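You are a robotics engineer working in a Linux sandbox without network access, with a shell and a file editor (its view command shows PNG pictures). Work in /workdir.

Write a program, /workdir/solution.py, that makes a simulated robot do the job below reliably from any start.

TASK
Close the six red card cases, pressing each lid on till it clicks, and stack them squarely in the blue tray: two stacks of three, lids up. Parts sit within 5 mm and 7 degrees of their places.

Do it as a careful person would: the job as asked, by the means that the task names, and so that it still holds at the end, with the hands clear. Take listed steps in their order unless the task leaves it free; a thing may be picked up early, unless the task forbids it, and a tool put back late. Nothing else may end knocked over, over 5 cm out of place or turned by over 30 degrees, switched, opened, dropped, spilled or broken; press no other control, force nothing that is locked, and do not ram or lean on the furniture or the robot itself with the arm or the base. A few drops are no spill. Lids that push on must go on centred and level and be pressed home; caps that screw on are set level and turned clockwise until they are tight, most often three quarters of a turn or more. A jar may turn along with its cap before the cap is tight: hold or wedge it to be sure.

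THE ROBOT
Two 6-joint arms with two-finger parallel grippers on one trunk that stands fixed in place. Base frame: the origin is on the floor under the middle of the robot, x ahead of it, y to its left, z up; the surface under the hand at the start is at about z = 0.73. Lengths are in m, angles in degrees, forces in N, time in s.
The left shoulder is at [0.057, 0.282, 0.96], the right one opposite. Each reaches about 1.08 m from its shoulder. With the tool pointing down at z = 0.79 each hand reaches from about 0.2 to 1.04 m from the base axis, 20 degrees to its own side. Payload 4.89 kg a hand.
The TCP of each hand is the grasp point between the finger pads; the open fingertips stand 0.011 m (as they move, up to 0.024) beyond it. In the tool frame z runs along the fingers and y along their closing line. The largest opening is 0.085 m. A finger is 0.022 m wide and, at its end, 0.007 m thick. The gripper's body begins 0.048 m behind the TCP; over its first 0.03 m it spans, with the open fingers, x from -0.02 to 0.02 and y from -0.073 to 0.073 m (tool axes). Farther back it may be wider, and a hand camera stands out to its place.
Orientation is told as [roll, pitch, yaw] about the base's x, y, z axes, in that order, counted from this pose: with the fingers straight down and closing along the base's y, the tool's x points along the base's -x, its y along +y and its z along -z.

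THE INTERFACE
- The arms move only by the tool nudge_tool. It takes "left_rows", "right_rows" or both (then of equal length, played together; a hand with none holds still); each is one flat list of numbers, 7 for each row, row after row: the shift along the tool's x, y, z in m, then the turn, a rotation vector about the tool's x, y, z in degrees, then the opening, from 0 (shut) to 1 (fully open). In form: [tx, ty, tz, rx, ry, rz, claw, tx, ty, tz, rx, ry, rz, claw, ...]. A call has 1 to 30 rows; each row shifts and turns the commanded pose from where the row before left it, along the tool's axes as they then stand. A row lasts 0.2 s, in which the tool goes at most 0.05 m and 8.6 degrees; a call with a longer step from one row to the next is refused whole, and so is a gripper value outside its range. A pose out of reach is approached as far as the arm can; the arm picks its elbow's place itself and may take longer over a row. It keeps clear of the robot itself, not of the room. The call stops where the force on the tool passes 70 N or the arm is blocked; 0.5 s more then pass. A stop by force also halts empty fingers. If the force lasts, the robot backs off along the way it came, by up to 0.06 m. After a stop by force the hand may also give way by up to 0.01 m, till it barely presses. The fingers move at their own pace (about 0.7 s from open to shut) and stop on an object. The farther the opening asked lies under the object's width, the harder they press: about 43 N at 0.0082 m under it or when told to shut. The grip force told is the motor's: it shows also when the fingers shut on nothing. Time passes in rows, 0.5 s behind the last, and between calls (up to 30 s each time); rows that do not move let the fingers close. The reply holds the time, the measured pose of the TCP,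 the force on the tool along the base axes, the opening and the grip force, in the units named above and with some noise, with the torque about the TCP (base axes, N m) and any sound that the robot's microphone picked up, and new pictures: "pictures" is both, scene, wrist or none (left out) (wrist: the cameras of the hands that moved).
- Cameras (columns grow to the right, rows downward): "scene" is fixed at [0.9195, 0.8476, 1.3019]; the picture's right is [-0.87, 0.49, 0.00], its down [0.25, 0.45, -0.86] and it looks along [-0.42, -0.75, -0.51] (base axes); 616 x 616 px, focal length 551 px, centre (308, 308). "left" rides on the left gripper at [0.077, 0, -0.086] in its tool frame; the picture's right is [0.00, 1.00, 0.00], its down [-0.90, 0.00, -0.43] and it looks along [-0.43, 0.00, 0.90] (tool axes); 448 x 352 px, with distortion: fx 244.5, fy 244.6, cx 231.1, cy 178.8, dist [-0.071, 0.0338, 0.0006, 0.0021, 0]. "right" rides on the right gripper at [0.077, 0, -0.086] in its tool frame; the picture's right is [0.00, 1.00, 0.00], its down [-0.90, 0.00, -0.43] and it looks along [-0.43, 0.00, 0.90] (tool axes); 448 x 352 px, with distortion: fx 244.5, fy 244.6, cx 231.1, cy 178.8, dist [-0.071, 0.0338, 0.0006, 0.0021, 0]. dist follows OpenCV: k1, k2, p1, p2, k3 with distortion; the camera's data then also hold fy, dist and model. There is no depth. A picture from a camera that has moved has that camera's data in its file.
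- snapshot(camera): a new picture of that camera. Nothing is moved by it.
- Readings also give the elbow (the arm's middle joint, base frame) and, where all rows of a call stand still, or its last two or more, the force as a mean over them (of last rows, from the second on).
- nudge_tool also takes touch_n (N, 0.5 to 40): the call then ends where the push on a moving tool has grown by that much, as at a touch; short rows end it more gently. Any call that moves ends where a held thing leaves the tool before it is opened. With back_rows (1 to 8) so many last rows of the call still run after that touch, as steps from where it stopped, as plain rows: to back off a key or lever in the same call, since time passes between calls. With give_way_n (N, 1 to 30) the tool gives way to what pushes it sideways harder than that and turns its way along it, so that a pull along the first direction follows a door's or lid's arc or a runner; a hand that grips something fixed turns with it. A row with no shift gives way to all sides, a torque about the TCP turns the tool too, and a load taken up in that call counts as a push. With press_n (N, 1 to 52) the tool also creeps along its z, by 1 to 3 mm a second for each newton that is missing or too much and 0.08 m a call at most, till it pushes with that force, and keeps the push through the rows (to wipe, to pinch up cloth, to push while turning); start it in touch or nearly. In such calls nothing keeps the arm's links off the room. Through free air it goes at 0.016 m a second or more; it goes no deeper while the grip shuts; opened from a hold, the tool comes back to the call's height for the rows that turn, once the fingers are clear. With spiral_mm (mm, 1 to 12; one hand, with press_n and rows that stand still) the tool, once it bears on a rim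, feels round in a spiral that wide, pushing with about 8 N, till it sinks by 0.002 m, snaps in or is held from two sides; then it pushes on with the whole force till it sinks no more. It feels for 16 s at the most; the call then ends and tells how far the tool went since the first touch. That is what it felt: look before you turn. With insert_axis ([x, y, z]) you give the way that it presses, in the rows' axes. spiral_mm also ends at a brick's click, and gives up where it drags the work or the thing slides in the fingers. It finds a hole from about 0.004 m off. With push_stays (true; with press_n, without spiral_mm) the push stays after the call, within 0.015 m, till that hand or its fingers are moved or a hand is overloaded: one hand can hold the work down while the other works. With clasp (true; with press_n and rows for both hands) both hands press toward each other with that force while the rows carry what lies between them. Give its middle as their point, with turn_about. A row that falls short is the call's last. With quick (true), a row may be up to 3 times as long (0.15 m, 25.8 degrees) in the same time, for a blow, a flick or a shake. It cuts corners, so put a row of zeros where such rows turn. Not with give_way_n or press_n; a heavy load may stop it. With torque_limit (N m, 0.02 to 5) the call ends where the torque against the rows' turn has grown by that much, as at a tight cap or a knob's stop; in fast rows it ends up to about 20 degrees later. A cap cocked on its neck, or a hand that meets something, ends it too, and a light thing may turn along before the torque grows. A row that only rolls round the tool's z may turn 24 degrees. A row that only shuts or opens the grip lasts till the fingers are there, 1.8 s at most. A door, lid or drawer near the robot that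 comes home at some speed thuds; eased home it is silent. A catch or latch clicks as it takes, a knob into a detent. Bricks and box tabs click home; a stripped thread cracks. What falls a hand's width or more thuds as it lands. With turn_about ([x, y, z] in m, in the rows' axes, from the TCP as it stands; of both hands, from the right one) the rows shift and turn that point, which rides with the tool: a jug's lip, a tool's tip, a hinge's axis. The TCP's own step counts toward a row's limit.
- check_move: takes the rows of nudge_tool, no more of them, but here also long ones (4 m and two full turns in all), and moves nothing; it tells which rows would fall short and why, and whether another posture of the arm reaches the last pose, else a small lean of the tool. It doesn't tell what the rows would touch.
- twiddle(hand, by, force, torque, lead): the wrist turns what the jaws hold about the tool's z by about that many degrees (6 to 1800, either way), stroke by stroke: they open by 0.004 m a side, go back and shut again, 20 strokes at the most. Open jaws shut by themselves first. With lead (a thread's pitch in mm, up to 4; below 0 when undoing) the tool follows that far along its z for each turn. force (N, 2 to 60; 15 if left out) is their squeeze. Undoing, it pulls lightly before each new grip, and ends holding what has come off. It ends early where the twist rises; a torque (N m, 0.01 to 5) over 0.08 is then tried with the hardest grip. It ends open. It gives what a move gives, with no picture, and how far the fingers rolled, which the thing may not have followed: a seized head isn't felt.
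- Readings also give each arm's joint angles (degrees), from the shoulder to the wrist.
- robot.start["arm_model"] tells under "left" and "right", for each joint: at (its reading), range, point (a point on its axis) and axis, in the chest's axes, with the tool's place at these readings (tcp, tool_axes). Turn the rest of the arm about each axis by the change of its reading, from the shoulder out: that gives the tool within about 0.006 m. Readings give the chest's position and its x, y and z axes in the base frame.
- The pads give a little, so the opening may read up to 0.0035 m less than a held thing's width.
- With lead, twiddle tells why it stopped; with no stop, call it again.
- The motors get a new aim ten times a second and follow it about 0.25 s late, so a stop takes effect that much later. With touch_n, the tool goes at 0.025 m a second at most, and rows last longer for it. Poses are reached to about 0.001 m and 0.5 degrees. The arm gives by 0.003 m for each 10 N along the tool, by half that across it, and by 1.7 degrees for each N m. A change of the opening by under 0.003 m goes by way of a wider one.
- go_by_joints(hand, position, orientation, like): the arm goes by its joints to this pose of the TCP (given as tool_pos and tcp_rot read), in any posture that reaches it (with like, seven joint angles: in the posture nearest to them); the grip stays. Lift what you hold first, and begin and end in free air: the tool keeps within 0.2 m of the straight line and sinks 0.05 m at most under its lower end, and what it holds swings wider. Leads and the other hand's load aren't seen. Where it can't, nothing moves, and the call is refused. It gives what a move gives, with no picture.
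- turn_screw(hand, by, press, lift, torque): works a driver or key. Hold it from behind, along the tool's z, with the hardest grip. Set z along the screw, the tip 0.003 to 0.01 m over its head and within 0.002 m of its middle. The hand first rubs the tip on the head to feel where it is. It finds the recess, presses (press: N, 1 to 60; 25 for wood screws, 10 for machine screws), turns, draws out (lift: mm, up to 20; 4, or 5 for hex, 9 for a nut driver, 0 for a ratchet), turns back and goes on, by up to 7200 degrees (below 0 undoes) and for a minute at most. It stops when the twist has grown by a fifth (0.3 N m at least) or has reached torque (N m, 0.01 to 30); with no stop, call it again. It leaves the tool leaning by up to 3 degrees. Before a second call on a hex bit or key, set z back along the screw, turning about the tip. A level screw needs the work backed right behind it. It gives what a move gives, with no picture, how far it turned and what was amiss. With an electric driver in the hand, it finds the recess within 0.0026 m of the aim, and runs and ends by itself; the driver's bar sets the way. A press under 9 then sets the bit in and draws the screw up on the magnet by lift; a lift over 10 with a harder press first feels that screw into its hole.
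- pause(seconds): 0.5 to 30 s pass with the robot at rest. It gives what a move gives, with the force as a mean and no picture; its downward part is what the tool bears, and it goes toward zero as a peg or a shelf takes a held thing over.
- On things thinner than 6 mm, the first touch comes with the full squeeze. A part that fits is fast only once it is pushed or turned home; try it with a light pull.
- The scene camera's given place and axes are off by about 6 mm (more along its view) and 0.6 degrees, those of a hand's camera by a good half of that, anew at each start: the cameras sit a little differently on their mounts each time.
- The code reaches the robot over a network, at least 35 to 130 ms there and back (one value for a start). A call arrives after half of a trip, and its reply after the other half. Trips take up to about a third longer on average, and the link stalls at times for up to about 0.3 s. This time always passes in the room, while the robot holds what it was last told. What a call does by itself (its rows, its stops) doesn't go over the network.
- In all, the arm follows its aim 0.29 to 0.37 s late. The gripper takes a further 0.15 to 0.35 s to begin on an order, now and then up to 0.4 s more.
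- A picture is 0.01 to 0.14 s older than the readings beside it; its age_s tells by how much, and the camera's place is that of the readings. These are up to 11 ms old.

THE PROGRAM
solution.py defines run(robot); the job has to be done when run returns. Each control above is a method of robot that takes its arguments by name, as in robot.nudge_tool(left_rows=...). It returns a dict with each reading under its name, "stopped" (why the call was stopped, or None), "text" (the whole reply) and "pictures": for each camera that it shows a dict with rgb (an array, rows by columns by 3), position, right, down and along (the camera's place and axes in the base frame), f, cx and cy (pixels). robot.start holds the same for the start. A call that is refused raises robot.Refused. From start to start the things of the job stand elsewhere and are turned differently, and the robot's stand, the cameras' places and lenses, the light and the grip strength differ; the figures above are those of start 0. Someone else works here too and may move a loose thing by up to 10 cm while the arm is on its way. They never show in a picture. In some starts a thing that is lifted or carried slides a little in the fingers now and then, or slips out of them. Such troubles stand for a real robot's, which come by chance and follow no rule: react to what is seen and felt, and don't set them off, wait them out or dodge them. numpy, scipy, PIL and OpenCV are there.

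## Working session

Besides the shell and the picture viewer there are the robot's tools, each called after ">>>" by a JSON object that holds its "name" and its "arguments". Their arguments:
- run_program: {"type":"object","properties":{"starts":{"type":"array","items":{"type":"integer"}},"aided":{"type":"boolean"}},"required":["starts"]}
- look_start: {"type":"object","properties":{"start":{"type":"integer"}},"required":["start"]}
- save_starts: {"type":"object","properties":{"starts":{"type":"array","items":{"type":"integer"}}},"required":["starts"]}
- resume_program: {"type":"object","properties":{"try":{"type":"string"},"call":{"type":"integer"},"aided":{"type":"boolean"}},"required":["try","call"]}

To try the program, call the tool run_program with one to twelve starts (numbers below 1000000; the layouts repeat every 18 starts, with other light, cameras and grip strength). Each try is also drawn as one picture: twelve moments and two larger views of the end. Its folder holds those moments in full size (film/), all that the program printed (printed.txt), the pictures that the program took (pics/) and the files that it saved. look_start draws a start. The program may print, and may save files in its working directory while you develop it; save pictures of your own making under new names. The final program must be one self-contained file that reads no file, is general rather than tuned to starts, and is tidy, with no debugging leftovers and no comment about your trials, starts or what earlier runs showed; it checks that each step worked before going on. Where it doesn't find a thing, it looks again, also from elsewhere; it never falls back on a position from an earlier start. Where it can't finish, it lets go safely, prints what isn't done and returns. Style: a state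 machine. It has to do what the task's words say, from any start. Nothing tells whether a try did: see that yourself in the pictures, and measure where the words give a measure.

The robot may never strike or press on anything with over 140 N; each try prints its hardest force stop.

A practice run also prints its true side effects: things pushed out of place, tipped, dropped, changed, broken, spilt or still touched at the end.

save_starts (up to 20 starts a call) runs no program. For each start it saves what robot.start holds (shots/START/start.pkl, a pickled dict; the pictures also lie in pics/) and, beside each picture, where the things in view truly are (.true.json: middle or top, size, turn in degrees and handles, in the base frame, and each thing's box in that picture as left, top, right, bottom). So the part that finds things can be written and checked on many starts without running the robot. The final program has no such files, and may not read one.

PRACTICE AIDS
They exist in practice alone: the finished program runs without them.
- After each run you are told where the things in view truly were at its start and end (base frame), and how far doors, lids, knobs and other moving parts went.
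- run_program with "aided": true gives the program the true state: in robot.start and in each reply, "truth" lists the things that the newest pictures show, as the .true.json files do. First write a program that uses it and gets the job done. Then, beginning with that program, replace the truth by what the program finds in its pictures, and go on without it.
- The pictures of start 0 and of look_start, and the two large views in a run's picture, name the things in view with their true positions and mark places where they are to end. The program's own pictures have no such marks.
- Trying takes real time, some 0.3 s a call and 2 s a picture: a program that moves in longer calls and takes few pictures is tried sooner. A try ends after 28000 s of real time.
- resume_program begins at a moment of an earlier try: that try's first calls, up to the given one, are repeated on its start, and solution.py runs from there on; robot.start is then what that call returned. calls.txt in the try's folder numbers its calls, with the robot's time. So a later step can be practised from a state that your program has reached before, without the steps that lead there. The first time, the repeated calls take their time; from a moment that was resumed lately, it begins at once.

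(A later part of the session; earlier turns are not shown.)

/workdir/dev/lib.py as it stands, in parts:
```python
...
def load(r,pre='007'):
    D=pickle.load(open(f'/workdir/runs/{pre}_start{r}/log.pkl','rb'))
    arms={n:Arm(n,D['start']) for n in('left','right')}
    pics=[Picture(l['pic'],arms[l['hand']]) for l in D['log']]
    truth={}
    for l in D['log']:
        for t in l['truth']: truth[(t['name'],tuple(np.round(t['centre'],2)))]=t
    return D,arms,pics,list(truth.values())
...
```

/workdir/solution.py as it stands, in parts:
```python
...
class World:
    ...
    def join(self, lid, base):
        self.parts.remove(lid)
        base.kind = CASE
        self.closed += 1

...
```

>>> {"name": "resume_program", "arguments": {"try": "030_start319084", "call": 397, "aided": true}}

```text
start 319084: the program ran to its end; ended at 701 s after 12 calls; force stops 0; side effects: none; picture: runs/033_start319084/film.png
truly, at the start (base frame, m): red case base middle [0.741, 0.21, 0.753], turned -87.0 degrees; red case base middle [0.853, 0.367, 0.753], turned 87.0 degrees; red case base middle [0.966, 0.205, 0.753], turned -92.0 degrees; red case base middle [0.74, -0.357, 0.753], turned -93.0 degrees; red case base middle [0.87, -0.202, 0.753], turned 112.0 degrees; red case base middle [0.966, -0.355, 0.753], turned -88.0 degrees; red case lid middle [0.738, 0.367, 0.753], turned -92.0 degrees; red case lid middle [0.853, 0.208, 0.753], turned 92.0 degrees; red case lid middle [0.967, 0.365, 0.753], turned -88.0 degrees; red case lid middle [0.739, -0.198, 0.753], turned -88.0 degrees; red case lid middle [0.853, -0.357, 0.753], turned -93.0 degrees; red case lid middle [0.735, -0.048, 0.753], turned -94.0 degrees
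truly, at the end (base frame, m): red case base middle [0.902, 0.061, 0.785], turned 180.0 degrees; red case base middle [0.902, 0.063, 0.81], turned 0.0 degrees; red case base middle [0.899, 0.063, 0.759], turned 180.0 degrees; red case base middle [0.899, -0.052, 0.784], turned 0.0 degrees; red case base middle [0.899, -0.053, 0.809], turned 0.0 degrees; red case lid middle [0.903, 0.063, 0.814], turned 180.0 degrees; red case lid middle [0.899, 0.063, 0.763], turned 0.0 degrees; red case lid middle [0.899, -0.053, 0.812], turned 0.0 degrees; red case lid middle [0.899, -0.052, 0.787], turned 0.0 degrees; red case lid middle [0.902, 0.061, 0.788], turned 180.0 degrees; red case lid middle [0.898, -0.052, 0.762], turned 0.0 degrees; stacking tray middle [0.898, 0.005, 0.749], turned -90.0 degrees; closing kit board middle [0.858, 0.005, 0.748], turned -90.0 degrees
0 0 0 0.8509 [-0.4  0.4  4.5]
after [('base', [0.898, 0.063, 0.759], [0.748, 0.77]), ('lid', [0.898, 0.063, 0.763], [0.752, 0.774]), ('base', [0.9, 0.062, 0.785], [0.774, 0.797]), ('lid', [0.9, 0.062, 0.788], [0.777, 0.799]), ('base', [0.9, 0.064, 0.81], [0.799, 0.822]), ('lid', [0.9, 0.064, 0.814], [0.803, 0.825])]
0 0.028 0 0.8508 [-1.4 -0.8  4.1]
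after [('base', [0.899, 0.063, 0.759], [0.748, 0.77]), ('lid', [0.899, 0.063, 0.763], [0.752, 0.774]), ('base', [0.901, 0.062, 0.785], [0.774, 0.797]), ('lid', [0.901, 0.062, 0.788], [0.777, 0.799]), ('base', [0.903, 0.064, 0.81], [0.799, 0.822]), ('lid', [0.903, 0.063, 0.814], [0.803, 0.825])]
0 -0.028 0 0.8508 [-0.4 -0.4  4.8]
after [('base', [0.899, 0.063, 0.759], [0.748, 0.77]), ('lid', [0.899, 0.063, 0.763], [0.752, 0.774]), ('base', [0.902, 0.061, 0.785], [0.774, 0.797]), ('lid', [0.902, 0.061, 0.788], [0.777, 0.799]), ('base', [0.902, 0.063, 0.81], [0.799, 0.822]), ('lid', [0.903, 0.063, 0.814], [0.803, 0.825])]
```

```bash
cd /workdir && cp dev/final_v30.py solution.py && md5sum solution.py && python - <<'E'
import json,glob
L=[l.split() for l in open('/workdir/runs/030_start319084/calls.txt')]
J=sorted(glob.glob('/workdir/runs/030_start319084/pics/*.json'))
print(len(J), sum(l[3]=='snapshot' for l in L)); print(J[:5])
J=[j for j in J if not j.split('/')[-1].startswith('000')]
k=0;t0=0;row=[]
for l in L:
    t=float(l[1])
    if l[3]=='snapshot':
        d=json.load(open(J[k])) if k<len(J) else {}
        p=d.get('position') or d.get('camera',{}).get('position')
        if 20<int(l[0])<270: print(' '.join(row),'| #',l[0],t,J[k].split('/')[-1],[round(x,3) for x in p] if p else list(d))
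        k+=1;row=[]
    else: row.append('%.1f'%(t-t0))
    t0=t
E
```

```text
72d9bc67a12aac1eeabce10b47d6189d  solution.py
91 88
['/workdir/runs/030_start319084/pics/000_left.json', '/workdir/runs/030_start319084/pics/000_right.json', '/workdir/runs/030_start319084/pics/000_scene.json', '/workdir/runs/030_start319084/pics/002_left.json', '/workdir/runs/030_start319084/pics/003_right.json']
 | # 21 20.8 024_right.json [0.842, -0.24, 1.041]
2.3 | # 23 23.1 026_left.json [0.813, 0.092, 1.041]
 | # 24 23.2 027_right.json [0.842, -0.479, 1.042]
8.1 2.3 | # 27 33.6 031_right.json [0.963, -0.276, 0.904]
1.1 4.3 3.1 1.4 | # 32 43.6 037_right.json [0.955, -0.276, 0.903]
3.9 3.7 | # 35 51.2 041_left.json [0.964, 0.442, 0.904]
1.1 1.1 1.0 4.3 2.7 1.5 | # 42 62.9 050_left.json [0.952, 0.441, 0.905]
4.3 3.5 | # 45 70.7 054_right.json [0.853, -0.373, 0.922]
1.1 4.3 2.1 1.0 6.2 4.1 1.3 | # 53 90.8 065_left.json [0.792, 0.098, 0.98]
1.1 4.3 2.1 1.3 1.0 3.1 3.1 | # 61 106.8 075_left.json [0.738, 0.267, 0.892]
1.7 | # 63 108.6 077_left.json [0.744, 0.158, 0.892]
1.3 1.1 2.7 1.8 2.5 2.0 2.6 0.9 1.2 1.1 3.4 3.6 | # 76 132.9 094_right.json [0.96, -0.431, 0.904]
1.1 1.0 4.3 3.5 1.4 | # 82 144.3 101_right.json [0.945, -0.43, 0.905]
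2.6 | # 84 146.9 103_right.json [0.742, -0.273, 0.893]
1.1 4.3 1.9 1.0 1.3 | # 90 156.6 110_right.json [0.743, -0.298, 0.892]
1.7 | # 92 158.3 112_right.json [0.739, -0.404, 0.894]
2.2 2.0 1.0 1.1 2.7 2.0 2.5 2.1 2.5 2.0 0.9 1.3 1.0 3.1 3.5 | # 108 188.2 132_left.json [0.741, 0.443, 0.893]
1.1 1.1 1.1 4.2 2.0 1.0 1.9 | # 116 200.7 141_left.json [0.85, 0.312, 0.893]
1.7 | # 118 202.4 143_left.json [0.856, 0.416, 0.895]
2.2 1.1 1.9 1.1 2.7 1.8 1.2 0.9 1.6 | # 128 217.0 154_left.json [0.85, 0.311, 0.894]
1.7 | # 130 218.7 156_left.json [0.855, 0.419, 0.893]
1.4 1.0 2.7 1.9 2.5 2.0 2.4 2.1 1.7 1.0 1.3 1.0 3.4 3.5 | # 145 246.7 173_right.json [0.729, -0.122, 0.89]
1.0 4.3 1.9 1.1 1.8 | # 151 256.9 180_right.json [0.851, -0.149, 0.893]
1.7 | # 153 258.6 182_right.json [0.889, -0.247, 0.894]
1.4 1.0 1.1 2.7 1.8 2.5 2.1 2.6 2.0 0.9 1.3 1.0 4.2 3.7 | # 168 286.9 199_left.json [0.951, 0.438, 0.894]
1.2 4.2 1.9 1.1 2.6 1.1 5.8 1.3 1.1 2.1 | # 179 309.4 211_left.json [0.76, 0.046, 0.924]
1.0 4.3 2.1 1.1 3.7 3.3 1.2 | # 187 326.2 220_right.json [0.794, -0.085, 0.979]
1.1 4.3 2.0 2.1 1.1 3.1 6.7 2.8 | # 196 349.5 231_right.json [0.941, -0.298, 0.892]
1.7 | # 198 351.2 233_right.json [0.944, -0.404, 0.892]
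1.3 1.1 2.7 2.1 2.1 0.9 1.7 | # 206 363.1 241_right.json [0.939, -0.298, 0.891]
1.7 | # 208 364.9 243_right.json [0.943, -0.409, 0.888]
1.3 1.1 2.6 1.9 1.2 0.9 1.7 | # 216 375.6 252_right.json [0.947, -0.3, 0.887]
1.9 | # 218 377.5 254_right.json [0.949, -0.406, 0.889]
1.4 1.0 2.7 1.8 2.5 2.1 2.6 2.0 0.9 1.1 1.0 4.3 3.7 | # 232 404.7 269_left.json [0.933, 0.283, 0.905]
1.6 1.1 4.3 1.5 1.0 2.1 1.1 1.0 5.9 1.3 1.1 2.1 | # 245 428.8 283_left.json [0.849, 0.285, 0.894]
1.1 4.3 2.1 1.1 2.4 | # 251 439.9 290_left.json [0.76, 0.009, 0.893]
1.7 | # 253 441.6 292_left.json [0.76, 0.115, 0.896]
1.4 1.0 2.7 1.9 2.4 1.9 2.5 2.1 1.6 0.9 1.3 1.1 1.8 | # 267 464.2 307_left.json [0.759, 0.117, 0.92]
```

```bash
cd /workdir && python - <<'E'
import json,glob
L=[l.split() for l in open('/workdir/runs/030_start319084/calls.txt')]
J=sorted(glob.glob('/workdir/runs/030_start319084/pics/*.json'))
J=[j for j in J if not j.split('/')[-1].startswith('000')]
k=0;t0=0;row=[]
for l in L:
    t=float(l[1])
    if l[3]=='snapshot':
        d=json.load(open(J[k])) if k<len(J) else {}
        p=d.get('position') or d.get('camera',{}).get('position')
        if 250<int(l[0])<372: print(' '.join(row),'| #',l[0],t,J[k].split('/')[-1],[round(x,3) for x in p] if p else list(d))
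        k+=1;row=[]
    else: row.append('%.1f'%(t-t0))
    t0=t
E
```

```text
1.1 4.3 2.1 1.1 2.4 | # 251 439.9 290_left.json [0.76, 0.009, 0.893]
1.7 | # 253 441.6 292_left.json [0.76, 0.115, 0.896]
1.4 1.0 2.7 1.9 2.4 1.9 2.5 2.1 1.6 0.9 1.3 1.1 1.8 | # 267 464.2 307_left.json [0.759, 0.117, 0.92]
1.1 4.3 2.1 1.1 3.2 | # 273 476.1 313_left.json [0.808, 0.062, 0.926]
1.7 | # 275 477.8 315_left.json [0.929, 0.062, 0.926]
1.2 1.0 3.0 1.2 1.1 1.7 | # 282 487.0 323_left.json [0.897, 0.065, 0.993]
5.3 4.7 | # 285 497.1 326_right.json [0.89, -0.248, 0.918]
1.1 1.0 4.3 1.9 1.1 2.8 | # 292 509.4 333_right.json [0.811, -0.051, 0.925]
1.7 | # 294 511.1 336_right.json [0.931, -0.053, 0.926]
1.1 1.1 1.1 2.9 1.1 1.1 1.6 | # 302 521.2 344_right.json [0.899, -0.051, 0.992]
5.3 3.3 | # 305 529.8 347_left.json [0.737, 0.262, 0.912]
1.1 4.3 1.9 1.1 3.5 | # 311 541.8 354_left.json [0.817, 0.064, 0.945]
1.7 | # 313 543.5 356_left.json [0.922, 0.064, 0.945]
1.1 1.1 2.9 1.1 1.1 1.7 | # 320 552.5 363_left.json [0.897, 0.065, 1.019]
5.2 3.3 | # 323 561.0 366_right.json [0.739, -0.405, 0.913]
1.1 4.3 2.1 1.0 3.5 | # 329 573.1 373_right.json [0.818, -0.051, 0.944]
1.7 | # 331 574.8 375_right.json [0.923, -0.051, 0.943]
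1.1 1.1 2.9 1.3 1.1 1.7 | # 338 584.0 382_right.json [0.899, -0.05, 1.018]
5.2 3.5 | # 341 592.7 385_left.json [0.855, 0.417, 0.913]
1.1 4.3 1.9 1.0 3.3 | # 347 604.3 392_left.json [0.818, 0.062, 0.97]
1.7 | # 349 606.1 394_left.json [0.923, 0.063, 0.97]
1.1 1.1 2.7 2.0 1.3 1.0 1.7 | # 357 617.0 402_left.json [0.898, 0.065, 1.044]
5.2 3.4 | # 360 625.7 405_right.json [0.95, -0.405, 0.913]
1.1 4.3 1.9 1.2 3.2 | # 366 637.5 412_right.json [0.819, -0.05, 0.965]
1.7 | # 368 639.3 414_right.json [0.924, -0.051, 0.968]
```

```bash
cd /workdir && cmp solution.py runs/030_start541106/solution.py && cmp solution.py runs/028_start216/solution.py && echo same-as-tested; grep -n -i -E "trial|practice|debug|pickle|\bopen\(|truth|earlier run|start [0-9]|imwrite|np\.save|np\.load" solution.py; grep -E "^(import|from) " solution.py; for d in runs/028_* runs/029_* runs/030_*; do grep -v "^Done" $d/printed.txt | sed "s|^|${d#runs/}: |"; done; grep -l "^Done" runs/028_*/printed.txt runs/029_*/printed.txt runs/030_*/printed.txt | wc -l
```

```text
same-as-tested
import copy
import itertools
import math
from collections import Counter
from contextlib import contextmanager
from dataclasses import dataclass, replace
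from enum import Enum, auto
import cv2
import numpy as np
from scipy.optimize import linear_sum_assignment, linprog
from scipy.spatial.transform import Rotation
028_start219: CLOSE: the lid is no longer held as it was taken
028_start224: SLIDE: the base is not where it was
029_start225: CLOSE: the lid is no longer held as it was taken
029_start225: MOVE: the base slipped out of the right hand
029_start226: CLOSE: the lid is no longer held as it was taken
029_start232: PICK: a finger comes down on something
030_start208079: PICK: the base is not where it was
030_start42018: PICK: the case slipped out of the left hand
030_start430093: PICK: the upturned lid is not where it was
030_start53025: MOVE: the base slipped out of the left hand
030_start541106: CLOSE: the lid is no longer held as it was taken
030_start75047: SLIDE: the upturned lid is not where it was
030_start86052: SLIDE: the lid is not where it was
30
```

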